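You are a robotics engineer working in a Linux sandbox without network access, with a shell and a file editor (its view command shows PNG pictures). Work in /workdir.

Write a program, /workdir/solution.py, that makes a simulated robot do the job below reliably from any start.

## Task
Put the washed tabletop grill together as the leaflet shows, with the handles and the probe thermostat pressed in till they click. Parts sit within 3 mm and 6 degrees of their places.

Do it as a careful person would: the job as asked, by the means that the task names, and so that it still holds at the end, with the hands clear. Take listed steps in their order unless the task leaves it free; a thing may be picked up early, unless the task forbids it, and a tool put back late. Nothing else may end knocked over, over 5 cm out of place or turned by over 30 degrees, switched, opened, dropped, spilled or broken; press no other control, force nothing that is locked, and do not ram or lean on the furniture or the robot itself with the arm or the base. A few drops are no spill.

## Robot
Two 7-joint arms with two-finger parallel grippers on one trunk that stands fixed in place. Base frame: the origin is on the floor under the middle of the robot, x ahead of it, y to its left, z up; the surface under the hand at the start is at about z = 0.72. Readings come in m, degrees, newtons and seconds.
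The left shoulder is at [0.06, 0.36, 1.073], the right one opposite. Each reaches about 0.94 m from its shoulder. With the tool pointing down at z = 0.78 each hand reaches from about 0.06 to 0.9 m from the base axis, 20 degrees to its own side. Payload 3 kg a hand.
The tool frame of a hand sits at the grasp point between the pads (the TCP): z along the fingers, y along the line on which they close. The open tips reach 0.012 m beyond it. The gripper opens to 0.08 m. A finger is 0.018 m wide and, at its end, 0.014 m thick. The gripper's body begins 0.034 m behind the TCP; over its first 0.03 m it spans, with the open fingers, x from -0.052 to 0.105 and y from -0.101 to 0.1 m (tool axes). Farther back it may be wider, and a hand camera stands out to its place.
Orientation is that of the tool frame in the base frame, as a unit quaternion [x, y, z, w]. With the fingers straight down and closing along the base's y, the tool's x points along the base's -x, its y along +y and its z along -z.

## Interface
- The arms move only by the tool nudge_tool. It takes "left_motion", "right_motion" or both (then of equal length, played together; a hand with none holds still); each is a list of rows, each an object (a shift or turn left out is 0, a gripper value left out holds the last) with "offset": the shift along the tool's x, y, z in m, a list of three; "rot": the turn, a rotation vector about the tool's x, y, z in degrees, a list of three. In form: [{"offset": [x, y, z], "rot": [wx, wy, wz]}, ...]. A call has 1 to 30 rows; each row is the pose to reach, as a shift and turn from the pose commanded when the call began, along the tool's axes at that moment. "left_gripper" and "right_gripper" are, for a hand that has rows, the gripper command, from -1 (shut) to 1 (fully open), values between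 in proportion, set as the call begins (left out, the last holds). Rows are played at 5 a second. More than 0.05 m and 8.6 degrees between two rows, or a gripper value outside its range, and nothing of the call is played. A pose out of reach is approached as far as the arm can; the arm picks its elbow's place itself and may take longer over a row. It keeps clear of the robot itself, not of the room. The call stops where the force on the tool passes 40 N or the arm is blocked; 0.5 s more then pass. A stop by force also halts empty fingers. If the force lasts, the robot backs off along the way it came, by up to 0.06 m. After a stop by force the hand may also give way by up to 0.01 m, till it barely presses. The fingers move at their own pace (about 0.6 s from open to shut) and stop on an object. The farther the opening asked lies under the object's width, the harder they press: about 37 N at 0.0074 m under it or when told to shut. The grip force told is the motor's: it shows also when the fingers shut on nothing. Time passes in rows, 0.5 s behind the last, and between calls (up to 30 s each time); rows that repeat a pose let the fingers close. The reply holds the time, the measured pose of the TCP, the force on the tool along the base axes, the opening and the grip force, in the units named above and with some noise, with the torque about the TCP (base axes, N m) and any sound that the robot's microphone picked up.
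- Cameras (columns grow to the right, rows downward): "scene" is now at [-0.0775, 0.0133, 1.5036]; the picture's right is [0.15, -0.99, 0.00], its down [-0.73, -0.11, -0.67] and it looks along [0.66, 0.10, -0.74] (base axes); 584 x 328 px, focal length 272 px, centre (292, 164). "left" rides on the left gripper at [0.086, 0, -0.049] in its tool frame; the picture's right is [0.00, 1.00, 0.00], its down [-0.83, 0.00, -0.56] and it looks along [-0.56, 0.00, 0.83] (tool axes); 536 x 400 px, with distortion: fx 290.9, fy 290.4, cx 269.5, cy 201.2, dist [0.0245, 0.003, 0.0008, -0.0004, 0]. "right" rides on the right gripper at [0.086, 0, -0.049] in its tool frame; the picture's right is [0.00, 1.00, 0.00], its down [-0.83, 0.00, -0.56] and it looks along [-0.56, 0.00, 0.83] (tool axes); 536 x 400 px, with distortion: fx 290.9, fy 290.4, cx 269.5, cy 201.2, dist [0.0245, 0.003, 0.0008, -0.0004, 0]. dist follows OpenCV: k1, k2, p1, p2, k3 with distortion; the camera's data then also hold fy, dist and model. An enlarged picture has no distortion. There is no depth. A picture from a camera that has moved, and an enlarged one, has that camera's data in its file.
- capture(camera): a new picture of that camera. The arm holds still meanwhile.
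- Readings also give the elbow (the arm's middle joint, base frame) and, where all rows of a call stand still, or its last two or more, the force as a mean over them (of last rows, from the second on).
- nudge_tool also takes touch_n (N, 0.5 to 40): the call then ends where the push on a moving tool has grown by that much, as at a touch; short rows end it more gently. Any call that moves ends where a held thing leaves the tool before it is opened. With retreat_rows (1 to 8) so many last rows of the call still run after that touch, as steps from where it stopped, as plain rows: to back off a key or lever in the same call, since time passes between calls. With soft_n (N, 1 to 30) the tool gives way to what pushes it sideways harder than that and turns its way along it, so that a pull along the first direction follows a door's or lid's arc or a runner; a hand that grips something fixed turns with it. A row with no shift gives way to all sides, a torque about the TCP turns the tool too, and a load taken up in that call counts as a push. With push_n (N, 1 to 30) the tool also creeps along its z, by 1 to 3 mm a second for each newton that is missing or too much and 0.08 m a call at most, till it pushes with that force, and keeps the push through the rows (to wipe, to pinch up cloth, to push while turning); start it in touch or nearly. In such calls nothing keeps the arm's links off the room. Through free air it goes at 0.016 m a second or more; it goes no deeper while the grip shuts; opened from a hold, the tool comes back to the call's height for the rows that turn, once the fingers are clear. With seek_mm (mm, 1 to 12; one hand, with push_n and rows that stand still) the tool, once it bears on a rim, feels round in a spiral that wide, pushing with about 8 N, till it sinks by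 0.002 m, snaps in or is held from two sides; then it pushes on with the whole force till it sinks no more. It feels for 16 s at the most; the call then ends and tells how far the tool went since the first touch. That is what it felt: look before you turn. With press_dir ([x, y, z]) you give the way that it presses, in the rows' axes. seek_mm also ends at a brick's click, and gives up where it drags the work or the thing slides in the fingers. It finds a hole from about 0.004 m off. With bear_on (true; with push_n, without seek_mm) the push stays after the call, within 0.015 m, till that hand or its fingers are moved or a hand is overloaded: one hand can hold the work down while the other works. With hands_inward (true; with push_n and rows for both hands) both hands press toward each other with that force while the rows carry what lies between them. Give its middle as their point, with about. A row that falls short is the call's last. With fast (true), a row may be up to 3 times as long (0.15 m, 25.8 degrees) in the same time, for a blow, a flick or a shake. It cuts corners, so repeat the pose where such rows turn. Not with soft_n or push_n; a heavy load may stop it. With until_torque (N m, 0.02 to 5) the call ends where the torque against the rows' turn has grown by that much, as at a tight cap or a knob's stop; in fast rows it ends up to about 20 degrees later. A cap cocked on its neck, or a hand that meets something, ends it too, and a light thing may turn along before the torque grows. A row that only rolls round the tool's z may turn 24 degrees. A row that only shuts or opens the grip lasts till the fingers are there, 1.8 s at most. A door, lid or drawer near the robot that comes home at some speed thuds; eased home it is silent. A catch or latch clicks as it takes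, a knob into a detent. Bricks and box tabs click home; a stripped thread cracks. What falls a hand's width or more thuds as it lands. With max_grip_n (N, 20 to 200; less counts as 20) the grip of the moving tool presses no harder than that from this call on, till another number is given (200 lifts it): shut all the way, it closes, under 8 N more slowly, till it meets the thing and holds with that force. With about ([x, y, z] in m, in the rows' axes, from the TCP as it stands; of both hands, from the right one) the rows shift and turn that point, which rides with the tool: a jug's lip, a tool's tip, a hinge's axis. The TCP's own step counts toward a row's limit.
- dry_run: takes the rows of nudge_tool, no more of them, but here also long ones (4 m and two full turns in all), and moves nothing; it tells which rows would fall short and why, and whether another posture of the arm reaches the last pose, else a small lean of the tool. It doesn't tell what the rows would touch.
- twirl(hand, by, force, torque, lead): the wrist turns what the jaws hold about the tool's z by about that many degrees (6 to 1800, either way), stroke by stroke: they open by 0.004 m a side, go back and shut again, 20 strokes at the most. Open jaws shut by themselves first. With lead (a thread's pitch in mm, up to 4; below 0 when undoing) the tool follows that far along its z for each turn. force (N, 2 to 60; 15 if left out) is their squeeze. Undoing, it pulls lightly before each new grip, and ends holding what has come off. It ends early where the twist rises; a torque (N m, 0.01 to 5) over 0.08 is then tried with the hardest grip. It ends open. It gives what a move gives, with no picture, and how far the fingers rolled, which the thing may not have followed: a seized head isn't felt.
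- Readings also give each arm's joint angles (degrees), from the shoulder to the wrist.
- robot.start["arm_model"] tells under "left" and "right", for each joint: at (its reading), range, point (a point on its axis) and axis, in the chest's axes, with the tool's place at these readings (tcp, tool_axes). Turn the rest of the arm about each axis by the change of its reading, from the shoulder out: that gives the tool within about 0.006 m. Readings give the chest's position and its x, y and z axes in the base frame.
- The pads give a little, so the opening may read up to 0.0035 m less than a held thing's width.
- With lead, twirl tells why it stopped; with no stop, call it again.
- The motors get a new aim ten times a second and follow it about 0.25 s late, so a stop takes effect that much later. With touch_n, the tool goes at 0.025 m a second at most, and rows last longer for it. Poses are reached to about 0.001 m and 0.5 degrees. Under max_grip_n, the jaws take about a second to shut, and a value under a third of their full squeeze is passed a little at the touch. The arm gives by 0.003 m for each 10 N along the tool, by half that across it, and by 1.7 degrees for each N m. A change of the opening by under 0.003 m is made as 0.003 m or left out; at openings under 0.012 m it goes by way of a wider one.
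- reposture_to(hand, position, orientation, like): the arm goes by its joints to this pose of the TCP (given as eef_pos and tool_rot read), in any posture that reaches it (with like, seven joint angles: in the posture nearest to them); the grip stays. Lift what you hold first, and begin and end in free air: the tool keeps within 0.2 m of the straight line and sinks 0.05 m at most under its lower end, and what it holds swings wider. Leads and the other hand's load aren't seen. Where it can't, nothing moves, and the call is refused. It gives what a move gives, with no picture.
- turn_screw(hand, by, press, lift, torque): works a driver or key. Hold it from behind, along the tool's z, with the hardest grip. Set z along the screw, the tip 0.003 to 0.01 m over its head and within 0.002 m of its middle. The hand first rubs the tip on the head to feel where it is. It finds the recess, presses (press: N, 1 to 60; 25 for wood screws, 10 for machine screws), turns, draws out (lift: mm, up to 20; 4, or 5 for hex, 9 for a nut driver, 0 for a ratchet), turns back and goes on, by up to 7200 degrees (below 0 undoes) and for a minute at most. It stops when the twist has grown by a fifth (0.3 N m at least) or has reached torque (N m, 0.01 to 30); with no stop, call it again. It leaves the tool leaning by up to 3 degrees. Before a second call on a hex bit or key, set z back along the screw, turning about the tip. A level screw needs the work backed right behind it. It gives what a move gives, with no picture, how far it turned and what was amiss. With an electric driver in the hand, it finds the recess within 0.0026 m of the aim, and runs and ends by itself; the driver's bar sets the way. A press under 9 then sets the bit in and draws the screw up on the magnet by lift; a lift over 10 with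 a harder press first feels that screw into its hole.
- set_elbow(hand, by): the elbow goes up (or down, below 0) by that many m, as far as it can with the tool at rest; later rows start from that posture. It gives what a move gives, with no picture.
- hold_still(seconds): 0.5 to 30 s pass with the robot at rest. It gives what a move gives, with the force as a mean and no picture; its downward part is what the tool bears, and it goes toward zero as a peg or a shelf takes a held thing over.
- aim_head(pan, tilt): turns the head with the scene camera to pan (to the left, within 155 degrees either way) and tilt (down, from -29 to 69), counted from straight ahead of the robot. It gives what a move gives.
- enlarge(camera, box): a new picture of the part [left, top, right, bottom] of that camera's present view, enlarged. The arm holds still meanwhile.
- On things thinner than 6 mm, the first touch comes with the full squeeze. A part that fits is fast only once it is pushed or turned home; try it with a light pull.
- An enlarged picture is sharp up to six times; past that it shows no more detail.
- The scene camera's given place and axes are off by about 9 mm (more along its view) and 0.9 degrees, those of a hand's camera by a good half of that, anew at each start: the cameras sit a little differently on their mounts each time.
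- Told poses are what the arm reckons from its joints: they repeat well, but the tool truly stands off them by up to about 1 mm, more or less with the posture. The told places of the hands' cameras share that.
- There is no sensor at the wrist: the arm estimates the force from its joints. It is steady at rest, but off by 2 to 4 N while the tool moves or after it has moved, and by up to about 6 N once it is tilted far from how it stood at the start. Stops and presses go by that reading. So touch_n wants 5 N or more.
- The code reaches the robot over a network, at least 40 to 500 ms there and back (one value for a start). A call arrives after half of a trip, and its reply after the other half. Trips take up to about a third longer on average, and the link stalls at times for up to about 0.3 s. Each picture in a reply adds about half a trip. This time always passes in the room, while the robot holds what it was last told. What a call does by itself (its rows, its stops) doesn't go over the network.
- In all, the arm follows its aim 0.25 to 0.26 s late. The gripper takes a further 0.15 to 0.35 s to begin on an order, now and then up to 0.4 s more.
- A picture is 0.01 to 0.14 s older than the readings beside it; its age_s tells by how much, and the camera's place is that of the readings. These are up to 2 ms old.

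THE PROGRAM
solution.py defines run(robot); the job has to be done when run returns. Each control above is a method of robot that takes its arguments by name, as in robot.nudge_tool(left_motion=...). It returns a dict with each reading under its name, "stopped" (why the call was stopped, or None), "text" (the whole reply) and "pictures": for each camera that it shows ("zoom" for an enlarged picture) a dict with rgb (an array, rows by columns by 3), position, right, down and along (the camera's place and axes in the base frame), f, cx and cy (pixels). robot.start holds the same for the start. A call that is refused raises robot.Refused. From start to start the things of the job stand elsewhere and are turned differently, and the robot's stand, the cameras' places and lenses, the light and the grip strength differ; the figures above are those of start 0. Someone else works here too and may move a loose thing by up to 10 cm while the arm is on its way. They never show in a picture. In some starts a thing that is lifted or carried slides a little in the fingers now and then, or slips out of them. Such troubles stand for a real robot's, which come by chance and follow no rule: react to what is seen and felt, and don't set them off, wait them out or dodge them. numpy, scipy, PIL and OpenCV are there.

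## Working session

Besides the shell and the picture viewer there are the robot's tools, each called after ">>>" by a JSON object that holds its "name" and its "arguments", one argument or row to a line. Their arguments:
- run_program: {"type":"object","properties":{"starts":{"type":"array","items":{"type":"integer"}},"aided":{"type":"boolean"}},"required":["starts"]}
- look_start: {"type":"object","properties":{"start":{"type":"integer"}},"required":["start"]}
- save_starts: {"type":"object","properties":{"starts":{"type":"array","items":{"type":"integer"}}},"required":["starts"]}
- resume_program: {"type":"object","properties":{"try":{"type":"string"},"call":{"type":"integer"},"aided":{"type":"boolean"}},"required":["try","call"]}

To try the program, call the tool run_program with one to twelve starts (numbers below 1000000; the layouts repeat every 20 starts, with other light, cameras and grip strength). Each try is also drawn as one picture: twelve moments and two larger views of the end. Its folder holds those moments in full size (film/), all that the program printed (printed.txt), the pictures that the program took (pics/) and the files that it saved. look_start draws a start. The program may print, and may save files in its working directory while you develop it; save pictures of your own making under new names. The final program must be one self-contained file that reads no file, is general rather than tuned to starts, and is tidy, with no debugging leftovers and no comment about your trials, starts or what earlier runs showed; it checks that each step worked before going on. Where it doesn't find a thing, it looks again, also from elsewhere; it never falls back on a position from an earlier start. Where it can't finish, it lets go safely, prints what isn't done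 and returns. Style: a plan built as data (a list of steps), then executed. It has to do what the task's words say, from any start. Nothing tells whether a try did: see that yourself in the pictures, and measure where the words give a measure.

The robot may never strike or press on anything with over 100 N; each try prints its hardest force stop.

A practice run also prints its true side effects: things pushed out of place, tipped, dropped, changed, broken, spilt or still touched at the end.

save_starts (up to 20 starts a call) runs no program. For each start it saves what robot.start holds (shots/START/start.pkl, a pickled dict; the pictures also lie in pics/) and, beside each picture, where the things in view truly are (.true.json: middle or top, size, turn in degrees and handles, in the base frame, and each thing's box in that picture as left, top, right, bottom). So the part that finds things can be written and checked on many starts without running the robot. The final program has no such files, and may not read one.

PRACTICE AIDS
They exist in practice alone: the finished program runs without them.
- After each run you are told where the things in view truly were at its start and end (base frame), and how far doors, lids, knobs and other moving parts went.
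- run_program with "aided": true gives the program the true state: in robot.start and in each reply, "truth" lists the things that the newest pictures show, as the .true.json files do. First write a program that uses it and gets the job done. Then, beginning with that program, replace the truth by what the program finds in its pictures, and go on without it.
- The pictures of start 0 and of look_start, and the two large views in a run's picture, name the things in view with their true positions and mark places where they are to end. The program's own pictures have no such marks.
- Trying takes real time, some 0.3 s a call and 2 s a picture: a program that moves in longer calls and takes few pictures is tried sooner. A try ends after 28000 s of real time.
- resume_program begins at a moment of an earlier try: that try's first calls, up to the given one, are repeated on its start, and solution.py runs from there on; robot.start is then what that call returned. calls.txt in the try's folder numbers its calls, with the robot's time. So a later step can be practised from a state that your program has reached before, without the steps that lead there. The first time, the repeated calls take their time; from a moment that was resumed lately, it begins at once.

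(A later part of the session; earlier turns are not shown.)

```bash
cd /workdir && cat src/i_job.py
```

```text
# --------------------------------------------------------------------------------------------------- getting about

class Pilot:
    """Moves the two arms about over the table."""

    def __init__(self, robot):
        self.robot = robot
        self.arms = Arm(robot, "right"), Arm(robot, "left")
        self.bench = None

    def travel(self, arm, pose, gap=None):
        """Takes a hand up, across at a height at which it clears everything, and down to a pose."""
        if pose is not arm.home:
            self.park(but=arm)
        speed = arm.load.kind.speed if arm.load else 1.0
        for height in min(arm.pose[2, 3], pose[2, 3]) + np.arange(0, 0.3, 0.015):
            path = arm.route(pose, height)
            if self.is_clear(arm, path, gap):
                break
        for leg in (path[:1], path[1:], [pose]):
            distance, angle = apart(arm.pose, leg[-1])
            if distance > 3 * MM or angle > 1:
                arm.move(*leg, speed=speed, gap=gap if len(leg) > 1 else None)
            if len(leg) > 1:
                arm.raise_elbow()
        if gap is not None and abs(arm.opening - gap) > 3:
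            arm.set_gap(gap)

    def is_clear(self, arm, path, gap):
        if self.bench is None:
            return True
        others = self.bench.bodies(arm.load) + [(SURROUNDINGS, self.bench.table), (TOP, self.bench.table @ mm(z=35))]
        for a, b in zip(path, path[1:]):
            step = as_step(inv(a) @ b)
            for share in np.linspace(0, 1, int(np.linalg.norm(step) / 0.03) + 2):
                if room_between(arm.bodies(a @ as_pose(step * share), gap), others, 12 * MM) < 12 * MM:
                    return False
        return True

    def park(self, but=None):
        for arm in self.arms:
            if arm is not but and apart(arm.pose, arm.home)[0] > 0.03:
                self.travel(arm, arm.home, OPEN)


# -------------------------------------------------------------------------------------------------------- looking

RIGHT_HAND_KINDS = [CUP, THERMOSTAT, ELEMENT, WARMER, HANDLE, CHUTE, INSULATOR]
AREAS = [((0.0, 0.38), 0.36, [PLATE, REFLECTOR]),           # middle, viewing distance, and the kinds likely there
         ((0.16, 0.0), 0.24, [BACK_GUARD, SIDE_GUARD]),
         ((0.0, -0.24), 0.32, RIGHT_HAND_KINDS),
         ((0.0, -0.46), 0.34, RIGHT_HAND_KINDS)]
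ANGLES = [(0, 22), (75, 22), (-75, 22), (40, 35), (-40, 35), (0, 42)]       # bearings and slants to look from


class Scout(Pilot):
    """Finds the housing and the parts."""

    def __init__(self, robot):
        super().__init__(robot)
        self.head = Camera(robot, "scene", np.eye(4))

    def look(self, arm, target, bearing, slant, distance, points=None):
        """A hand camera's picture of a target, or None where that viewpoint is awkward."""
        pose = arm.viewpoint(target, bearing, slant, distance)
        if arm.strain(pose) > 5 or self.bench.room(arm.bodies(pose, OPEN)) < 0.02:
            return None
        self.travel(arm, pose, OPEN)
        return arm.picture(points)

    def inspect(self, centre, distance, points=None, first=0):
        """Two views of a spot from different sides, by whichever arm can take them."""
        views = []
        for arm in sorted(self.arms, key=lambda arm: np.linalg.norm(arm.points[0] - centre)):
            for bearing, slant in ANGLES[first:] + ANGLES[:first]:
                if len(views) < 2:
                    views += filter(None, [self.look(arm, centre, -bearing * arm.side, slant, distance, points)])
        return views

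    def overview(self, points=None):
        view = self.head.picture(np.eye(4), points)
        view.blockers = [body for arm in self.arms for body in (arm.limbs(), *arm.bodies(arm.pose)[:2])]
        return view

    def sight_housing(self, view, near, radius, grid, sweep, others=()):
        poses = search(view, HOUSING, turn(z=heading(near)), near[:3, 3], radius, grid, sweep, keep=4)
        fits = [fit(HOUSING, pose, [view], spread(2 * grid, 2 * grid, 3, 0.6, 0.6, 1), others) for pose in poses]
        return max(fits, key=lambda found: found.score, default=Fit(near, 0, 0))

    def find_housing(self):
        """The red housing's rough pose, from the head camera."""
        for pan, tilt in ((None, None), (0, 48), (25, 45), (-25, 45)):
            if pan is not None:
                self.head.place = View(self.robot.aim_head(pan=pan, tilt=tilt)["pictures"]["scene"]).told
            view = self.overview()
            red, green, blue = np.moveaxis(view.smooth, 2, 0)
            mask = ((red > 1.8 * green) & (red > 1.8 * blue) & (red > 40)).astype(np.uint8)
            _, _, stats, centres = cv2.connectedComponentsWithStats(cv2.dilate(mask, np.ones((3, 3))))
            for blob in np.argsort(-stats[1:, cv2.CC_STAT_AREA])[:3] + 1:
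                centre = view.ground(centres[blob], TABLE_HEIGHT + 0.04)[0]
                close = self.overview(around(centre, 0.2))
                found = self.sight_housing(close, shift(*centre[:2], TABLE_HEIGHT), 0.07, 2.5, 90)
                if found.score > 0.5:
                    return shift(*found.pose[:2, 3], TABLE_HEIGHT) @ turn(z=heading(found.pose))
        raise Trouble("the housing is not to be seen")

    def calibrate_hand(self, arm, housing, doubt):
        """Finds how a hand's camera truly sits; returns the housing's pose as it shows then."""
        centre = apply(housing, (0, 0, 0.05))
        ahead = np.degrees(np.arctan2(*(centre - arm.points[0])[1::-1]))
        views, sightings, pad_view = [], [], None
        for bearing, slant in ((0, 15), (50, 30), (-60, 34), (-120, 34), (-180, 25), (0, 45), (25, 42), (-25, 42)):
            view = len(views) < 4 and self.look(arm, centre, ahead + bearing * arm.side, slant, 0.3, around(centre, 0.17))
            if not view:
                continue
            if pad_view is None:
                pad_view = arm.picture()
                pad_view.blockers = []
                if sight_pads(pad_view) < 0.5:
                    pad_view, arm.camera.mount[:] = None, np.eye(4)
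            found = self.sight_housing(view, housing, 0.05, 1.5, 8)
            if found.score > 0.5:
                views.append(view)
                sightings.append(found.pose)
        if pad_view is None or not views:
            raise Trouble("the %s camera cannot be calibrated" % arm.name)
        housing, arm.camera.focal_scale, _ = calibrate(pad_view, HOUSING, housing, doubt, views, sightings)
        return housing

    def get_bearings(self):
        """Finds the housing, and by it how the three cameras truly sit."""
        self.park()
        housing, doubt = self.find_housing(), spread(20, 20, 3, 0.1, 0.1, 5)
        self.bench = Bench(housing)
        for arm in sorted(self.arms, key=lambda arm: np.linalg.norm(arm.points[0] - housing[:3, 3])):
            housing, doubt = self.calibrate_hand(arm, housing, doubt), spread(1, 1, 1, 0.1, 0.1, 0.15)
        self.bench = Bench(housing)
        self.park()
        view = self.overview(around(apply(housing, HOUSING.middle), 0.17))
        found = self.sight_housing(view, housing, 0.05, 1.5, 8)
        found = fit(HOUSING, found.pose, [view], spread(6, 6, 6, 1, 1, 1))
        self.head.mount[:] = inv(view.told) @ housing @ inv(found.pose) @ view.pose

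    def examine(self, kind, pose, but=None):
        """A closer look from two sides at a place where a part seems to be."""
        shape = kind.shape
        middle = apply(pose, shape.middle)
        views = self.inspect(middle, max(0.19, shape.size), np.vstack([apply(pose, shape.frame), around(middle, 0.05)]))
        if not views:
            return Fit(pose, 0, 0)
        return fit(shape, pose, views, spread(2.5, 2.5, 3, 3, 3, 3, upright_at(shape, pose)), self.bench.bodies(but))

    def recognise(self, kind, views, levels=(4,), doubtful=0):
        """Adds the missing parts of a kind that show in the views; so many doubtful places get a closer look."""
        bench, tried = self.bench, []
        for found in bench.candidates(kind, views, levels) if bench.missing(kind) else []:
            middle = apply(found.pose, kind.shape.middle)
            if not bench.missing(kind) or found.score < 0.45:
                break
            if any(np.linalg.norm(middle - other) < 8 * MM for other in tried):
                continue
            if not bench.plausible(kind, found.pose, views):
                continue
            if found.score < 0.74:
                if len(tried) >= doubtful:
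                    break
                tried.append(middle)
                found = self.examine(kind, found.pose)
                found.score -= 0.05 * len(bench.misses_at(Part(kind, found.pose)))
            if found.score > 0.66:
                bench.parts.append(Part(kind, found.pose))

    def survey(self, kinds):
        """Looks over the areas where parts of these kinds are likely to be."""
        seen = []
        for (x, y), distance, likely in AREAS:
            wanted = [kind for kind in likely if kind in kinds and self.bench.missing(kind)]
            if wanted:
                views = self.inspect(apply(self.bench.table, (x, y, 0.01)), distance)
                seen += [(kind, views) for kind in wanted]
                for kind in wanted:
                    self.recognise(kind, views)
        for kind, views in seen:
            self.recognise(kind, views, doubtful=2)

    def scan(self, kind, spot, distance, first=0):
        """Looks for parts of a kind round a spot of the table, and on the housing if that is near."""
        bench = self.bench
        near = np.all(np.abs(apply(inv(bench.housing), spot)[:2]) < (0.16, 0.22))
        covered = any(part.kind is PLATE and part.seated for part in bench.parts)
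        levels = (4,) if not near else (4, 67) if covered else (4, 40, 60)
        views = self.inspect(np.r_[spot[:2], bench.table[2, 3] + 0.01 + 0.03 * near], distance, first=first)
        self.recognise(kind, views, levels, doubtful=2)

    def find(self, kind):
        """Sees to it that a loose part of the kind is known: looks where one was lost, and then ever more widely."""
        bench = self.bench
        for part in [part for part in bench.lost if part.kind is kind]:
            bench.lost.remove(part)
            self.scan(kind, part.middle, 0.3)
        if not bench.loose(kind):
            self.survey([kind])
        last = [spot for other, spot, _, _ in bench.misses if other is kind][-1:] + [bench.housing[:3, 3]]
        spots = [apply(bench.table, (x, y, 0)) for x in (-0.11, 0.11) for y in np.arange(-0.5, 0.55, 0.2)]
        for spot in sorted(spots, key=lambda spot: np.linalg.norm(spot - last[0])):
            if not bench.loose(kind):
                self.scan(kind, spot, 0.27, first=1)
        if not bench.loose(kind):
            raise Trouble("no %s is to be found" % kind.name)

    def follow_housing(self):
        """A view from the head; by it, the housing and what is seated in it are followed if they have moved."""
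        bench = self.bench
        view = self.overview(apply(bench.housing, around((-0.02, 0, 0.06), 0.19)))
        others = bench.bodies()[1:]
        found = fit(HOUSING, bench.housing, [view], spread(1.5, 1.5, 0.1, 0.02, 0.02, 0.5), others)
        if found.score < 0.55 and found.count > 150:
            found = max(found, self.sight_housing(view, bench.housing, 0.12, 2.0, 60, others), key=lambda f: f.score)
        if found.score >= 0.55 and found.count > 150:
            for part in bench.parts:
                if part.seated:
                    part.pose = found.pose @ inv(bench.housing) @ part.pose
            bench.housing = found.pose
        return view

    def close_view(self, arm, part, place, mend):
        """A hand camera's picture of a part at a place.

        mend is the small shift that makes the hand's told pose agree with the housing. It is improved by what shows
        of the housing, applied to the view, and returned with it.
        """
        bench, shape = self.bench, part.kind.shape
        points = np.vstack([apply(pose, shape.frame) for pose in (part.pose, bench.housing @ place.pose)])
        view = arm.picture(np.vstack([points, around(points.mean(0), 0.06)]))
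        doubt = spread(0.8, 0.8, 0.6, 0.1, 0.1, 0.1, inv(bench.housing) @ arm.pose)
        found = fit(HOUSING, inv(mend) @ bench.housing, [view], doubt, bench.bodies()[1:])
        if found.score > 0.6:
            mend = bench.housing @ inv(found.pose)
        view.told, view.tool = mend @ view.told, mend @ view.tool
        return view, mend


# ------------------------------------------------------------------------------------------------------- handling

def best_fit(shape, pose, views, doubt, wider, others):
    """A fit within the doubt, or within so many times that where this is clearly better."""
    near = fit(shape, pose, views, doubt, others)
    if near.score > 0.85:
        return near
    far = fit(shape, pose, views, doubt * wider, others)
    return far if far.score > near.score + 0.07 else near


class Job(Scout):
    """Carries out the steps of the plan."""

    def __init__(self, robot):
        super().__init__(robot)
        self.origin = None          # the pose from which the held part was taken, and the shift that freed it

    def take(self, part, move):
        bench, arm, hold, shape = self.bench, move.arm, move.hold, part.kind.shape
        part.pose = part.pose @ move.pick_twin
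        tool = part.pose @ hold.pose @ turn(x=move.slack)
        self.travel(arm, tool @ BACK_OFF, hold.opening)
        bench.misses.append((part.kind, part.middle, arm, hold))
        view = arm.picture(np.vstack([apply(part.pose, shape.frame), around(tool[:3, 3], 0.04)]))
        doubt = spread(1.5, 1.5, 1, 1, 1, 1.5, upright_at(shape, part.pose))
        found = best_fit(shape, part.pose, [view], doubt, (3, 3, 1, 1, 1, 3), bench.bodies(part))
        if found.score < 0.55:
            raise Lost(part, "is not where it was")
        part.pose = found.pose
        tool = part.pose @ hold.pose @ turn(x=move.slack)
        arm.settle(tool @ mm(z=-32))
        touched = arm.feel(tool @ mm(z=-8), 7, stride=4) or arm.feel(tool @ mm(z=part.kind.reach_down), 5)
        if (inv(tool) @ arm.pose)[2, 3] < -3.5 * MM:
            raise Lost(part, "is not free to be grasped")
        if touched:
            arm.move(arm.pose @ mm(z=-1), speed=0.1)
        arm.set_gap(0)
        if not hold.width - 3.6 < arm.opening < hold.width + 3 + abs(move.slack) / 4:
            raise Lost(part, "did not come between the fingers as it should")
        bench.misses.pop()
        if part.place is None and part.kind in (CHUTE, INSULATOR, HANDLE) and lean(part.pose) < 20:
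            bench.holders.append(part.body)
        arm.load, arm.grip, part.seated = part, inv(hold.pose), False
        self.origin = part.pose, self.way_out(part.place) if part.place else mm(z=30)
        if arm.feel(self.origin[1] @ arm.pose, 14, stride=4):
            bench.misses.append((part.kind, part.middle, arm, hold))
            arm.load = None
            raise Lost(part, "is stuck")

    def way_out(self, place):
        return shift(*self.bench.housing[:3, :3] @ place.clear * MM)

    def line_up(self, part, move, mend):
        """Brings the held part exactly before its place; returns the tool's pose at which it will be in there."""
        bench, arm, place = self.bench, move.arm, move.place
        for _ in range(4):
            overview = self.follow_housing()
            view, mend[:] = self.close_view(arm, part, place, mend)
            doubt = spread(1.2, 0.7, 1.5, 0.7, 1.2, 0.5, inv(arm.grip))
            found = best_fit(part.kind.shape, view.tool @ arm.grip, [view, overview], doubt, (4, 2, 4, 3, 7, 3),
                             bench.bodies(part))
            if found.score < 0.5:
                raise Trouble("the %s cannot be made out in the fingers" % part.kind.name)
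            arm.grip = inv(view.tool) @ found.pose
            goal = mm(z=place.drop) @ inv(mend) @ bench.housing @ place.pose @ move.place_twin @ inv(arm.grip)
            before = self.way_out(place) @ goal
            distance, angle = apart(arm.pose, before)
            if arm.solve(goal) is None:
                raise Trouble("the %s has turned too far in the fingers" % part.kind.name)
            if distance > 10 * MM:
                arm.move(mm(z=(arm.pose[2, 3] - before[2, 3]) / MM) @ before, speed=0.3)
            arm.settle(before)
            if distance < 4 * MM and angle < 2.5:
                break
        if place.clear[2] == 0:
            goal = self.level_with_table(arm, place, goal)
        return goal

    def level_with_table(self, arm, place, goal):
        """Sets the height at which a part goes in from the front by touching the table with it."""
        height = place.pose[2, 3] + place.drop * MM
        if arm.feel(shift(z=-height - 4 * MM) @ arm.pose, 5):
            goal = shift(z=np.clip(arm.pose[2, 3] + height - goal[2, 3], -4 * MM, 4 * MM)) @ goal
        arm.settle(self.way_out(place) @ goal)
        return goal

    def insert(self, arm, place, goal):
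        """Feels the held part into its place; returns whether it has got so far that the hand may let go."""
        inward = -unit(self.way_out(place)[:3, 3])

        def short():
            return (goal[:3, 3] - arm.pose[:3, 3]) @ inward / MM

        arm.clicked = False
        hangs = place.drop and place.clear[2]
        arm.feel(shift(*inward * (0 if hangs else 6 * MM)) @ goal, 8, stride=2)
        if short() > place.guided:
            arm.seek(inward, 8)
        if short() > place.guided:
            return False
        for force in (16, 25, 34) if place.clicks else ():
            if not arm.clicked:
                arm.feel(shift(*inward * 22 * MM) @ goal, force, stride=1.2)
        if place.clicks and not arm.clicked:
            return bool(arm.feel(shift(*inward * -8 * MM) @ arm.pose, 6)) and short() < 3
        return True

    def put(self, part, move):
        arm, place, mend = move.arm, move.place, np.eye(4)
        tool = self.bench.housing @ place.pose @ move.place_twin @ inv(arm.grip)
        self.travel(arm, mm(z=place.drop + 22) @ self.way_out(place) @ tool)
        for _ in range(3):
            goal = self.line_up(part, move, mend)
            if self.insert(arm, place, goal):
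                self.let_go(arm)
                part.pose, part.place = self.bench.housing @ place.pose @ move.place_twin, place
                return self.verify(arm, part, mend)
            arm.feel(self.way_out(place) @ goal, 14, stride=4)
        raise Trouble("the %s does not go into its place" % part.kind.name)

    def let_go(self, arm):
        arm.load = None
        if arm.squeezes:
            arm.set_gap(arm.opening + 9)
        arm.move(arm.pose @ BACK_OFF, speed=0.4)

    def verify(self, arm, part, mend):
        """Measures a part that has just been put down; returns whether it sits in its place."""
        shape, overview = part.kind.shape, self.follow_housing()
        view, _ = self.close_view(arm, part, part.place, mend)
        doubt = spread(1.5, 1.5, 2, 1.5, 1.5, 1, upright_at(shape, part.pose))
        found = best_fit(shape, part.pose, [view, overview], doubt, 3, self.bench.bodies(part))
        if found.score < 0.55 or not self.is_at(part, found.pose):
            found = max(self.examine(part.kind, part.pose, part), self.examine(part.kind, found.pose, part),
                        key=lambda found: found.score)
        if found.score < 0.55:
            raise Lost(part, "has not stayed in its place")
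        sits, part.pose = self.is_at(part, found.pose), found.pose
        return sits

    def is_at(self, part, pose):
        """Whether a measured pose agrees with the one that a part has in its place."""
        shape = part.kind.shape
        outward = unit(self.way_out(part.place)[:3, 3])
        proud = (apply(pose, shape.frame) - apply(part.pose, shape.frame)) @ outward
        aside = np.linalg.norm(apply(pose, shape.middle) - part.middle)
        return proud.max() < 4.5 * MM and aside < 4 * MM and apart(pose, part.pose)[1] < 6

    def recover(self, arm, trouble):
        """Frees a hand after a trouble. What it still holds goes back to where it was taken from."""
        part = arm.load
        try:
            if part:
                pose, way_out = self.origin
                self.travel(arm, mm(z=10) @ way_out @ pose @ inv(arm.grip))
                arm.feel(way_out @ pose @ inv(arm.grip), 6, stride=3)
                arm.feel(mm(z=-5) @ pose @ inv(arm.grip), 6, stride=2)
        except Trouble:
            if arm.load:
                arm.feel(mm(z=-200) @ arm.pose, 6, stride=3)
        if part or isinstance(trouble, Lost):
            self.bench.lose(part or trouble.part)
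        self.let_go(arm)

    def choose(self, kind, seat):
        """The part that is to go to a seat, and the first of the moves that bring it there."""
        bench = self.bench
        self.find(kind)
        loose = bench.loose(kind)
        inside = [part for part in loose if np.all(np.abs(apply(inv(bench.housing), part.middle)[:2]) < (0.1, 0.16))]
        for parts, with_stops in itertools.product((inside, loose), (False, True)):
            plans = [(*plan_moves(bench, self.arms, part, seat, stops_for(bench, part) if with_stops else []), part)
                     for part in parts]
            cost, moves, part = min(plans, key=lambda plan: plan[0], default=(np.inf, [], None))
            if cost < (np.inf if with_stops else 20):
                return part, moves[0]
        bench.misses.append((kind, loose[0].middle, None, None))
        raise Lost(loose[0], "cannot be brought to its place by either hand")

    def carry_out(self, kind, seat):
        """Brings a part of the kind to its seat, whatever comes between, or raises the last trouble."""
        last = Trouble("the %s does not sit in its place" % kind.name)
        for _ in range(10):
            arm = None
            try:
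                part, move = self.choose(kind, seat)
                arm = move.arm
                self.take(part, move)
                part.seated = self.put(part, move) and move.place is seat
                if part.seated:
                    return
            except Trouble as trouble:
                last = trouble
                if arm:
                    self.recover(arm, trouble)
                elif isinstance(trouble, Lost):
                    self.bench.lose(trouble.part)
                else:
                    break
        raise last

    def withdraw(self):
        """Sets down what a hand still holds, and takes both hands away."""
        for arm in self.arms:
            try:
                if arm.load:
                    self.recover(arm, None)
                self.park(but=self.arms[arm is self.arms[0]])
            except (Trouble, self.robot.Refused) as trouble:
                print("The %s hand is not clear, since %s." % (arm.name, trouble))
```

```bash
cd /workdir && cat exp/trace.py mk py exp/refit.py exp/sheet.py exp/truth.py dev.py exp/plan1.py; ls runs
```

```text
# ---- development tracing
import pickle, time, sys, traceback, base64
from PIL import Image, ImageDraw
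np.set_printoptions(precision=2,suppress=True,linewidth=200)
def log(*a): print(*a,file=open("log.txt","a"))
def rel(A,B): s=as_step(inv(A)@B); return np.r_[s[:3]*1000,np.degrees(s[3:])].round(1)
class Proxy:
    def __init__(s,r): s._r=r; s.n=0; s.start=r.start; s.Refused=r.Refused; s.t=0
    def __getattr__(s,name):
        def call(**k):
            s.n+=1; out=getattr(s._r,name)(**k); s.t=out.get('time',s.t)
            extra=[l for l in out['text'].split('\n') if any(w in l.lower() for w in('sound','heard','click','thud'))]
            if extra: log('   #%d SOUND'%s.n,extra)
            return out
        return call
G={}
def who(d=2):
    f=sys._getframe(d); names=[]
    while f and len(names)<3: names.append(f.f_code.co_name); f=f.f_back
    return '<'.join(names)
_play=Arm.play
def play(s,poses,gap=None,**o):
    st=_play(s,poses,gap,**o); opt={k:v for k,v in o.items()}
    log('   #%d t%.0f %s %s n%d'%(G['r'].n,G['r'].t,s.name[0],who(),len(poses)),'g%s'%gap if gap is not None else '',opt or '','err',rel(poses[-1],s.pose),'F',s.force,'gap',s.opening.__round__(1),'q',s.angles.round().astype(int) if len(poses)>8 else '',(st or '')[:100].replace('the force on the tool changed by as much as was asked','TOUCH').split('; the comm')[0], s.reply['text'][:400].split('\n')[0] if 'seek_mm' in o else '')
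    return st
Arm.play=play
def overlay(view,items,others=()):
    im=cv2.resize(view.rgb,None,fx=1.5,fy=1.5,interpolation=cv2.INTER_CUBIC)
    for shape,pose in items:
        e=Edges(view,shape,pose,3,others)
        if not e.count: continue
        o,c=e.nearest(1.2)
        for p,oo,cc in zip(e.pixels,o,c):
            q=(p+.5)*1.5-.5; cv2.circle(im,(int(q[0]*16),int(q[1]*16)),14,(0,255,0) if cc>.3 and abs(oo)<1.3 else (255,0,255),-1,cv2.LINE_AA,4)
    return im
def pack(v): return dict(rgb=v.rgb,f=v.focal,cx=v.centre[0]+.5,cy=v.centre[1]+.5,position=v.pose[:3,3],right=v.pose[:3,0],down=v.pose[:3,1],along=v.pose[:3,2],tool=getattr(v,'tool',None),blockers=[(b.planes,b.frame,p) for b,p in v.blockers])
KINDS=[v for v in list(globals().values()) if isinstance(v,Kind)]
def sname(shape): return 'housing' if shape is HOUSING else next((k.name for k in KINDS if k.shape is shape),'?')
_fit=fit
def fit(shape,pose,views,doubt,others=()):
    f=_fit(shape,pose,views,doubt,others); w=sys._getframe(1).f_code.co_name
    if w=='best_fit': w=sys._getframe(2).f_code.co_name
    if w not in('candidates','<listcomp>','<genexpr>','sight_housing','sight_pads'):
        G['k']=G.get('k',0)+1; tag='f%03d_%s_%s'%(G['k'],w,sname(shape).split()[-1])
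        each=[_fit(shape,f.pose,[v],spread(*[.001]*6),others) for v in views] if len(views)>1 else []
        log('  FIT',tag,'%.2f/%d'%(f.score,f.count),' '.join('%.2f/%d'%(e.score,e.count) for e in each),'moved',rel(pose,f.pose),'in housing',rel(G['job'].bench.housing,f.pose) if G['job'].bench else '')
        pickle.dump(dict(shape=sname(shape),pose=pose,found=f.pose,views=[pack(v) for v in views],doubt=doubt,others=[(sname(s),p) for s,p in others]),open(tag+'.pkl','wb'))
        if shape is not HOUSING or f.score<.6:
            ims=[overlay(v,[(shape,f.pose)],others) for v in views]; h=max(i.shape[0] for i in ims)
            Image.fromarray(np.hstack([np.pad(i,((0,h-i.shape[0]),(0,0),(0,0))) for i in ims])).save(tag+'.jpg',quality=85)
    return f
_rec=Scout.recognise
def recognise(s,kind,views,*a,**k):
    t=time.time(); b=s.bench; n=len(b.parts)
    for v in views:
        if not hasattr(v,'saved'): G['v']=v.saved=G.get('v',0)+1; pickle.dump(pack(v),open('v%02d.pkl'%G['v'],'wb'))
    if not b.missing(kind): return
    out=_rec(s,kind,views,*a,**k)
    log('  RECOGNISE',kind.name,'v',[v.saved for v in views],[rel(b.housing,p.pose) for p in b.parts[n:]],'missing',b.missing(kind),'scores',G.pop('cand',''),'%.0fs'%(time.time()-t))
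    return out
Scout.recognise=recognise
_cand=Bench.candidates
def candidates(s,*a):
    out=_cand(s,*a); best=[]
    for f in out:
        if all(np.linalg.norm(apply(f.pose,a[0].shape.middle)-apply(g.pose,a[0].shape.middle))>.008 for g in best): best.append(f)
    G['cand']=[round(f.score,2) for f in best[:a[0].count+2]]; return out
Bench.candidates=candidates
def state(job):
    b=job.bench; seats=[p[1] for p in PLAN]
    return dict(housing=b.housing,table=b.table,parts=[(p.kind.name,p.pose,p.seated,seats.index(p.place) if p.place in seats else None) for p in b.parts],holders=[(sname(s),p) for s,p in b.holders],
        cams=[(c.place,c.mount,c.focal_scale) for c in(job.arms[1].camera,job.arms[0].camera,job.head)],start=G['start'],k=G.get('k',0))
def kind_of(n): return next(k for k in KINDS if k.name==n)
def restore(robot,st):
    robot.start=st['start']; G['start']=st['start']; G['k']=st['k']
    for c in st['start']['pictures'].values(): c['rgb']=np.zeros(c['shape'],'u1')
    job=Job(robot); job.bench=Bench(st['table']); job.bench.housing=st['housing']
    job.bench.parts=[Part(kind_of(n),p,None if i is None else PLAN[i][1],s) for n,p,s,i in st['parts']]; job.bench.holders=[(kind_of(n).shape,p) for n,p in st['holders']]
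    for c,(pl,m,f) in zip((job.arms[1].camera,job.arms[0].camera,job.head),st['cams']): c.place,c.mount[:],c.focal_scale=pl,m,f
    r=robot.hold_still(seconds=.5)
    for a in job.arms: a.reply=r
    for c in st['start']['pictures'].values(): del c['rgb']
    return job
_take=Job.take
def take(s,part,move):
    log(' TAKE',part.kind.name,move.arm.name,'hold',part.kind.holds.index(move.hold),'slack',move.slack,'at',rel(s.bench.housing,part.pose),'to',rel(np.eye(4),move.place.pose))
    return _take(s,part,move)
Job.take=take
_recover=Job.recover
def recover(s,arm,trouble):
    log(' TROUBLE',repr(trouble),'call',G['r'].n); Image.fromarray(s.overview().rgb).save('trouble%04d.jpg'%G['r'].n); return _recover(s,arm,trouble)
Job.recover=recover
_is_at=Job.is_at
def is_at(s,part,pose):
    ok=_is_at(s,part,pose); log('  ISAT',ok,rel(part.pose,pose)); return ok
Job.is_at=is_at
_insert=Job.insert
def insert(s,arm,place,goal):
    ok=_insert(s,arm,place,goal); log('  INSERT',ok,'off',((arm.pose[:3,3]-goal[:3,3])/MM).round(1),'clicked',arm.clicked); return ok
Job.insert=insert
_do=Job.carry_out
def do(s,kind,seat):
    i=next(i for i,p in enumerate(PLAN) if p[1] is seat)
    log('STEP',i,kind.name,'call',G['r'].n,'t %.0f'%G['r'].t,'real %.0f'%(time.time()-G['t0'])); pickle.dump(state(s),open('state%02d.pkl'%i,'wb'))
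    return _do(s,kind,seat)
Job.carry_out=do
_init=Job.__init__
def init(s,robot): _init(s,robot); G['job']=s
Job.__init__=init
_run=run
def run(robot):
    G['t0']=time.time(); robot=G['r']=Proxy(robot)
    try:
        if RESUME:
            st=pickle.loads(base64.b64decode(RESUME)); job=restore(robot,st); robot.n=st['call']+1; main(job,st['step'])
        else:
            G['start']={k:v for k,v in robot.start.items() if k not in('truth','pictures')}
            G['start']['pictures']={c:{**{k:v for k,v in p.items() if k!='rgb'},'shape':p['rgb'].shape} for c,p in robot.start['pictures'].items()}
            _run(robot)
    except Exception as e:
        log(traceback.format_exc()); print('EXC',repr(e)[:150])
    log('END t %.0f real %.0f calls %d'%(robot.t,time.time()-G['t0'],robot.n))
def main(job,step):
    for kind,seat in PLAN[step:STOP]: job.carry_out(kind,seat)
    job.withdraw()
RESUME=None; STOP=None
#!/bin/bash
# ./mk [extra.py...]  -> traced build;  R=runs/dir:step ./mk -> resume build
cd /workdir; cat src/[a-y]_*.py exp/trace.py "$@" > solution.py
if [ -n "$R" ]; then python3 - <<'P' >> solution.py
import os,pickle,base64,re,sys
d,step=os.environ['R'].split(':'); st=pickle.load(open('%s/state%02d.pkl'%(d,int(step)),'rb')); st['step']=int(step)
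st['call']=int(re.search(r'^STEP %s .* call (\d+)'%step,open(d+'/log.txt').read(),re.M).group(1)); print('call',st['call'],file=sys.stderr)
print('RESUME=%r'%base64.b64encode(pickle.dumps(st)).decode())
P
fi
#!/bin/bash
cd /workdir; PYTHONPATH=/workdir:$PYTHONPATH exec python3 "$@"
from dev import *
import dev
KINDS=[v for v in list(vars(dev).values()) if isinstance(v,Kind)]
def rel(A,B): s=as_step(inv(A)@B); return np.r_[s[:3]*1000,np.degrees(s[3:])].round(1)
def shp(n): return HOUSING if n=='housing' else next(k.shape for k in KINDS if k.name==n)
def unpack(p):
    v=View(p); v.tool=p.get('tool'); v.blockers=[]
    for planes,frame,pose in p['blockers']:
        b=Shape(); b.planes,b.frame=planes,frame; v.blockers.append((b,pose))
    return v
def loadfit(f):
    d=pickle.load(open(f,'rb')); d['shape']=shp(d['shape']); d['views']=[unpack(p) for p in d['views']]; d['others']=[(shp(n),p) for n,p in d['others'] if n!='?']; return d
if __name__=='__main__':
    fs=sorted(glob.glob(sys.argv[1])); R={}
    for f in fs:
        d=loadfit(f); s=f.split('_')[-1][:5]
        for fin,ne,k in eval(sys.argv[2]):
            Edges.FINEST=fin*MM; dev.NEFF=ne
            r=fit(d['shape'],d['pose'],d['views'],d['doubt']*k,d['others']); m=rel(d['pose'],r.pose)
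            s+=' | %.2f %s'%(r.score,' '.join('%4.1f'%x for x in m)); R.setdefault((fin,ne,k),[]).append(np.r_[r.score,abs(m)])
        if len(sys.argv)>3: print(s)
    for k,v in R.items(): print(k,np.mean(v,0),np.min(v,0)[0].round(2))
import sys,glob
from PIL import Image,ImageDraw
sc=float(sys.argv[1]); cols=int(sys.argv[2]); fs=[f for p in sys.argv[3:] for f in sorted(glob.glob(p))]
ims=[Image.open(f).convert('RGB') for f in fs]; ims=[i.resize((int(i.width*sc),int(i.height*sc)),Image.LANCZOS).point(lambda v:255*(v/255)**.75) for i in ims]
for i,f in zip(ims,fs): ImageDraw.Draw(i).text((3,3),f.replace('runs/',''),fill=(0,255,255))
rows=[ims[i:i+cols] for i in range(0,len(ims),cols)]
out=Image.new('RGB',(max(sum(i.width for i in r) for r in rows),sum(max(i.height for i in r) for r in rows))); y=0
for r in rows:
    x=0
    for i in r: out.paste(i,(x,y)); x+=i.width
    y+=max(i.height for i in r)
out.save('/workdir/tmp/a.png'); print(out.size)
import json,glob,numpy as np
def truth(n):
    out=[]
    for c in('scene','left','right'):
        for t in json.load(open(f'/workdir/shots/{n}/pics/000_{c}.true.json'))['things']:
            if not any(o['name']==t['name'] and np.allclose(o['centre'],t['centre'],atol=2e-3) for o in out): out.append(t)
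    return out
import glob,pickle,sys
import numpy as np, cv2
from PIL import Image, ImageDraw
for _f in sorted(glob.glob('/workdir/src/[a-y]_*.py')): exec(compile(open(_f).read(),_f,'exec'))
from rect import load,rect,stack
np.set_printoptions(precision=2,suppress=True,linewidth=160)
def draw(view,items,scale=2,gain=1,crop=None,label=None,dots=True):
    im=view.rgb if gain==1 else (255*(view.rgb/255.)**(1/gain)).astype('u1')
    im=cv2.resize(im,None,fx=scale,fy=scale,interpolation=cv2.INTER_CUBIC)
    for shape,pose in items:
        e=Edges(view,shape,pose,3,[(s,p) for s,p in items if s is not shape])
        if not e.count: continue
        o,c=e.nearest(1.2)
        for p,oo,cc in zip(e.pixels,o,c):
            q=(p+.5)*scale-.5
            cv2.circle(im,(int(q[0]*16),int(q[1]*16)),14,(0,255,0) if cc>.3 and abs(oo)<1 else (255,0,255),-1,cv2.LINE_AA,4)
    im=Image.fromarray(im)
    if crop: im=im.crop([c*scale for c in crop])
    if label: ImageDraw.Draw(im).text((3,3),label,fill=(0,255,255))
    return im
def bundle(build,par,free,pose,views,pose_doubt,mounts=(),widths=(6,4,3,2,2,1.5,1.5,1,1,1),vs=(.0004,.0008),others=(),focal=False,verbose=True):
    """geometry + pose + mounts + per-view nuisance"""
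    par=dict(par); start=pose.copy(); told0=[v.told.copy() for v in views]; p0=dict(par)
    nm=len(mounts); nf=len(free); n=6+nf+7*nm+6*len(views)
    for w in widths:
        sh=build(**par); pert=[build(**{**par,k:par[k]+1e-3}) for k in free]
        A=np.zeros((n,n)); b=np.zeros(n); stats=[]
        def prior(i,val,sig):
            idx=np.arange(i,i+len(val)); A[idx,idx]+=1/np.array(sig)**2; b[idx]-=np.array(val)/np.array(sig)**2
        prior(0,as_step(inv(start)@pose),pose_doubt)
        if nf: prior(6,[par[k]-p0[k] for k in free],[4.]*nf)
        for m in range(nm): prior(6+nf+7*m,np.r_[as_step(mounts[m]),0],[.006]*3+[.015]*3+[.01 if focal else 1e-7])
        for i,v in enumerate(views):
            o=6+nf+7*nm+6*i; prior(o,as_step(inv(told0[i])@v.told),[vs[0]]*3+[vs[1]]*3)
            e=Edges(v,sh,pose,2*w+.5,others)
            if not e.count: continue
            off,wt=e.weigh(w); J=np.zeros((e.count,n)); J[:,:6]=e.by_pose; J[:,o:o+6]=e.by_camera
            eye=apply(inv(pose),v.pose[:3,3]); P=sh.outline(eye)[0]
            for k,s2 in enumerate(pert):
                P2=s2.outline(eye)[0]
                if len(P2)==len(P): J[:,6+k]=np.sum((P2-P)[e.index]*e.by_pose[:,:3],1)/1e-3
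            for m in range(nm):
                if v.mount is mounts[m]:
                    J[:,6+nf+7*m:12+nf+7*m]=e.by_camera; J[:,12+nf+7*m]=np.sum((e.pixels-v.centre)*e.normals,1)
            A+=J.T@(J*wt[:,None])/.25; b+=J.T@(wt*off)/.25
            stats.append((e.count,np.mean(wt>.3),np.sqrt(np.sum(wt*off**2)/max(wt.sum(),1e-9))))
        d=np.linalg.solve(A,b); pose=pose@as_pose(d[:6])
        for k,name in enumerate(free): par[name]+=d[6+k]
        for m in range(nm):
            mounts[m][:]=mounts[m]@as_pose(d[6+nf+7*m:12+nf+7*m])
            for v in views:
                if v.mount is mounts[m]: v.focal*=1+d[12+nf+7*m]
        for i,v in enumerate(views): v.told=v.told@as_pose(d[6+nf+7*nm+6*i:][:6])
    sd=np.sqrt(np.diag(np.linalg.inv(A)))
    if verbose:
        print('pose',pose[:3,3]*1000,np.degrees(as_step(pose)[3:]))
        print(', '.join('%s=%.2f%s'%(k,par[k],'' if sd[6+i]<.15 else '(%.1f)'%sd[6+i]) for i,k in enumerate(free)))
        for m in mounts: print('mount',as_step(m)[:3]*1000,np.degrees(as_step(m)[3:]))
        print('views',' '.join('%d/%.2f/%.2f'%s for s in stats))
        if verbose>1:
            for v,t in zip(views,told0): print('  nuis',(v.told[:3,3]-t[:3,3])*1000,np.degrees(as_step(v.told@inv(t))[3:]))
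    return par,pose
from dev import *
from exp.truth import truth
import time
class Rb: pass
def bench_of(n):
    rb=Rb(); rb.start=pickle.load(open(f'shots/{n}/start.pkl','rb')); job=Job(rb); T=truth(n)
    h=[t for t in T if t['name']=='grill housing'][0]['centre']; B=job.bench=Bench(shift(h[0],h[1],.72))
    for k in {p[0].name:p[0] for p in PLAN}.values():
        for t in T:
            if t['name']!=k.name: continue
            r=k.rests[1] if k is INSULATOR and t['centre'][2]<.73 else np.eye(4)
            p=shift(*t['centre'])@turn(z=t['yaw']+(0 if 'guard' in k.name or r is not None and r[2,2]<.5 else 90))@r@shift(*-k.shape.middle)
            if k is PLATE: p[2,3]=.726
            if k is HANDLE: p[2,3]=.727
            if r[2,2]<.5: p[2,3]=.729
            B.parts.append(Part(k,p))
        if k is THERMOSTAT and B.missing(k): B.parts.append(Part(k,B.housing@mm(-95,-235,6)))
    job.find=lambda k:None
    return job
def step(job,kind,seat):
    B=job.bench; s=[]
    for _ in range(5):
        try: part,m=job.choose(kind,seat)
        except Trouble: s.append('FAIL'); part=sorted(B.loose(kind),key=lambda p:p.pose[0,3])[0]; break
        tool=part.pose@m.pick_twin@m.hold.pose@turn(x=m.slack); t2=mm(z=m.place.drop)@B.housing@m.place.pose@m.place_twin@m.hold.pose
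        c=max(m.arm.strain(tool),m.arm.strain(t2))
        s.append('%s%d%s%s'%(m.arm.name[0],kind.holds.index(m.hold),'s%d'%m.slack if m.slack else '','(%.0f)'%c if c>3 else ''))
        part.pose=B.housing@m.place.pose@m.place_twin
        if m.place is seat: break
    part.pose=B.housing@seat.pose; part.seated=True
    return '+'.join(s)
def one(n):
    job=bench_of(n); s='%2d'%n; t0=time.time()
    for kind,seat in PLAN: s+=' %s:%s'%(kind.name.split()[-1][:3],step(job,kind,seat) if job.bench.loose(kind) else 'none')
    return s+' %.0fs'%(time.time()-t0)
if __name__=='__main__':
    from multiprocessing import Pool
    for r in Pool(2).imap(one,eval(sys.argv[1])): print(r)
def why(n,k):
    job=bench_of(n); B=job.bench
    for kind,seat in PLAN[:k]: step(job,kind,seat)
    kind,seat=PLAN[k]; explain(job,sorted(B.loose(kind),key=lambda p:p.pose[0,3])[0],seat)
def explain(job,part,seat):
    B=job.bench; kind=part.kind
    print('==',kind.name,(part.pose[:3,3]-B.housing[:3,3])*1000,heading(part.pose))
    for nm,pose,slacks in(('pick',part.pose,kind.slack),('place',mm(z=seat.drop)@B.housing@seat.pose,[0])):
        for arm in job.arms:
            s=''
            for i,h in enumerate(kind.holds):
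                o=[(arm.strain(pose@t@h.pose@turn(x=sl))+abs(sl)/4,pose@t@h.pose@turn(x=sl)) for t in kind.twins for sl in slacks if (pose@t@h.pose)[2,2]<-.55]
                if not o: continue
                c,tool=min(o,key=lambda x:x[0])
                names=[('hous',(HOUSING,B.housing)),('surr',(SURROUNDINGS,B.table))]+[(p.kind.name[-5:],p.body) for p in B.parts if p is not part]
                r=min((room_between([(sh,tool)],[b])*1000,hn+'/'+nm2) for nm2,b in names for hn,sh in(('f',finger_shape(h.opening)),('p',PALM)))
                s+=' %d:%.0f,%.0f%s'%(i,c,r[0],r[1] if r[0]<2 else '')
                if np.isinf(c) and len(kind.holds)<4: s+=str(arm.solve(tool))
            print('  ',nm,arm.name[0],s)
002_start1
003_start0
004_start0
005_start0
006_start5
007_start5
008_start5
009_start20
009_start21
009_start22
009_start23
009_start24
009_start25
009_start26
009_start27
009_start28
009_start29
010_start0
010_start10
010_start3
011_start10
012_start11
012_start13
012_start15
012_start16
012_start17
012_start19
012_start2
012_start4
012_start5
012_start7
012_start8
012_start9
013_start5
013_start8
014_start16
014_start17
014_start9
```

```bash
cd /workdir && ls runs/014_start16/pics | grep png | tail -12; ls runs/014_start17/pics | grep png | tail -8;  ls runs/014_start9/pics | grep png | tail -8; tail -22 runs/014_start16/log.txt | cut -c1-200
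```

```text
013_zoom.png
015_zoom.png
018_zoom.png
020_zoom.png
024_zoom.png
032_zoom.png
041_zoom.png
049_zoom.png
057_zoom.png
064_zoom.png
072_zoom.png
079_zoom.png
018_zoom.png
020_zoom.png
023_zoom.png
030_zoom.png
038_zoom.png
046_zoom.png
053_zoom.png
062_zoom.png
054_zoom.png
063_zoom.png
073_zoom.png
080_zoom.png
088_zoom.png
095_zoom.png
102_zoom.png
109_zoom.png
ST shake gap 0.0 grip 22.3 F [0.1 0.7 0. ] T [-0.05  0.21  0.03] q [-21.  48.   6.  90.  -8.  60. -93.]
   #53 t101 l go<feel<run n13  {'touch_n': 8} err [ -0.2  -4.5 -12.4   0.   -0.2   0. ] F [-0.2  0.6  1.3] gap 0.0 q [-21  49   6  90  -8  60 -93] stopped in row 8 (left hand): TOUCH 
   #54 t103 l set_gap<run<<module> n4 g15.340028464797461  err [0. 0. 0. 0. 0. 0.] F [0.2 0.3 0.4] gap 15.0 q   
   #55 t105 l go<move<run n6   err [-0.  -0.1  0.9  0.   0.   0. ] F [-0.7  1.4  0.9] gap 15.0 q   
   #56 t106 l go<move<travel n5 g11.0  err [ 0.4  0.5 -0.8 -0.1 -0.1  0.1] F [ 0.6  0.8 -0.2] gap 10.9 q   
  FIT f007_run_plate 0.79/293  moved [-6.7  0.1  0.2 -0.   0.1  0.1] in housing [-89.3 361.4   5.5   0.1   0.    7.6]
  FIT f008_run_plate 0.79/293  moved [-6.6 -0.7  0.   0.2  0.3 -0.1] in housing [-89.1 360.6   5.3   0.2   0.3   7.4]
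   #58 t108 l go<move<settle n5   err [ 0.1 -0.8  0.3 -0.  -0.1  0.2] F [-2.6  2.3  0.4] gap 10.9 q   
   #59 t110 l go<feel<run n8  {'touch_n': 7} err [-0.3  0.9 -0.4  0.2  0.4 -0.3] F [-1.2  1.2 -1. ] gap 10.9 q   
   #60 t113 l go<feel<run n16  {'touch_n': 5} err [-0.3  0.8 -8.9  0.   0.1 -0. ] F [-0.1  0.9 -0.4] gap 10.9 q [-23  42   7 108  -9  30 -93] stopped in row 10 (left hand): TOUCH 
TRY 1 0 0 0 depth [-0.3  0.8 -0.9]
ST open gap 10.9 grip 0.1 F [-0.1  0.9 -0.4] T [ 0.01  0.09 -0.07] q [-23.  42.   7. 108.  -9.  30. -93.]
   #61 t114 l set_gap<run<<module> n4 g0  err [-0.1 -1.1 -0.2  0.   0.   0. ] F [-0.1  0.3  0.8] gap 3.8 q   
ST shut gap 3.8 grip 29.3 F [-0.1  0.3  0.8] T [-0.12  0.11 -0.15] q [-23.  42.   7. 109.  -9.  30. -93.]
   #62 t117 l go<run<<module> n8   err [ 0.4  0.7  0.1 -0.1 -0.1 -0. ] F [-1.7 -0.6 -4.4] gap 5.6 q   
ST lift gap 5.6 grip 28.9 F [-1.7 -0.6 -4.4] T [ 0.07 -0.46 -0.25] q [-24.  39.   7. 110.  -9.  32. -93.]
INHAND 0.89 [ 0.2 -0.1 -1.4 -0.2 -0.5  0. ]
   #64 t119 l run<<module><_run_code n10   err [-0.1 -0.4  0.3  0.2 -0.1  0. ] F [-0.2  1.1 -5.5] gap 5.3 q [-24  39   7 110  -9  32 -93]  
ST shake gap 5.3 grip 29.0 F [-0.2  1.1 -5.5] T [ 0.02 -0.2  -0.17] q [-24.  39.   7. 110.  -9.  32. -93.]
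   #65 t123 l go<feel<run n15  {'touch_n': 8} err [ 0.1  0.4 -2.6  0.7 -0.1  0. ] F [-2.   1.2 -0.8] gap 3.8 q [-24  42   7 108 -10  31 -92] stopped in row 15 (left hand): TOUCH 
   #66 t124 l set_gap<run<<module> n4 g11.0  err [ 0.  -0.1  0.  -0.6  0.  -0. ] F [-2.   0.9  1.6] gap 10.9 q   
   #67 t126 l go<move<run n6   err [0.1 0.5 0.  0.  0.  0. ] F [-1.4  0.6  0.1] gap 10.9 q   
```

```bash
cd /workdir && python3 exp/sheet.py 1 3 runs/014_start16/pics/0{72,79,49}_zoom.png runs/014_start17/pics/0{53,62,30}_zoom.png
```

```text
(1608, 792)
```

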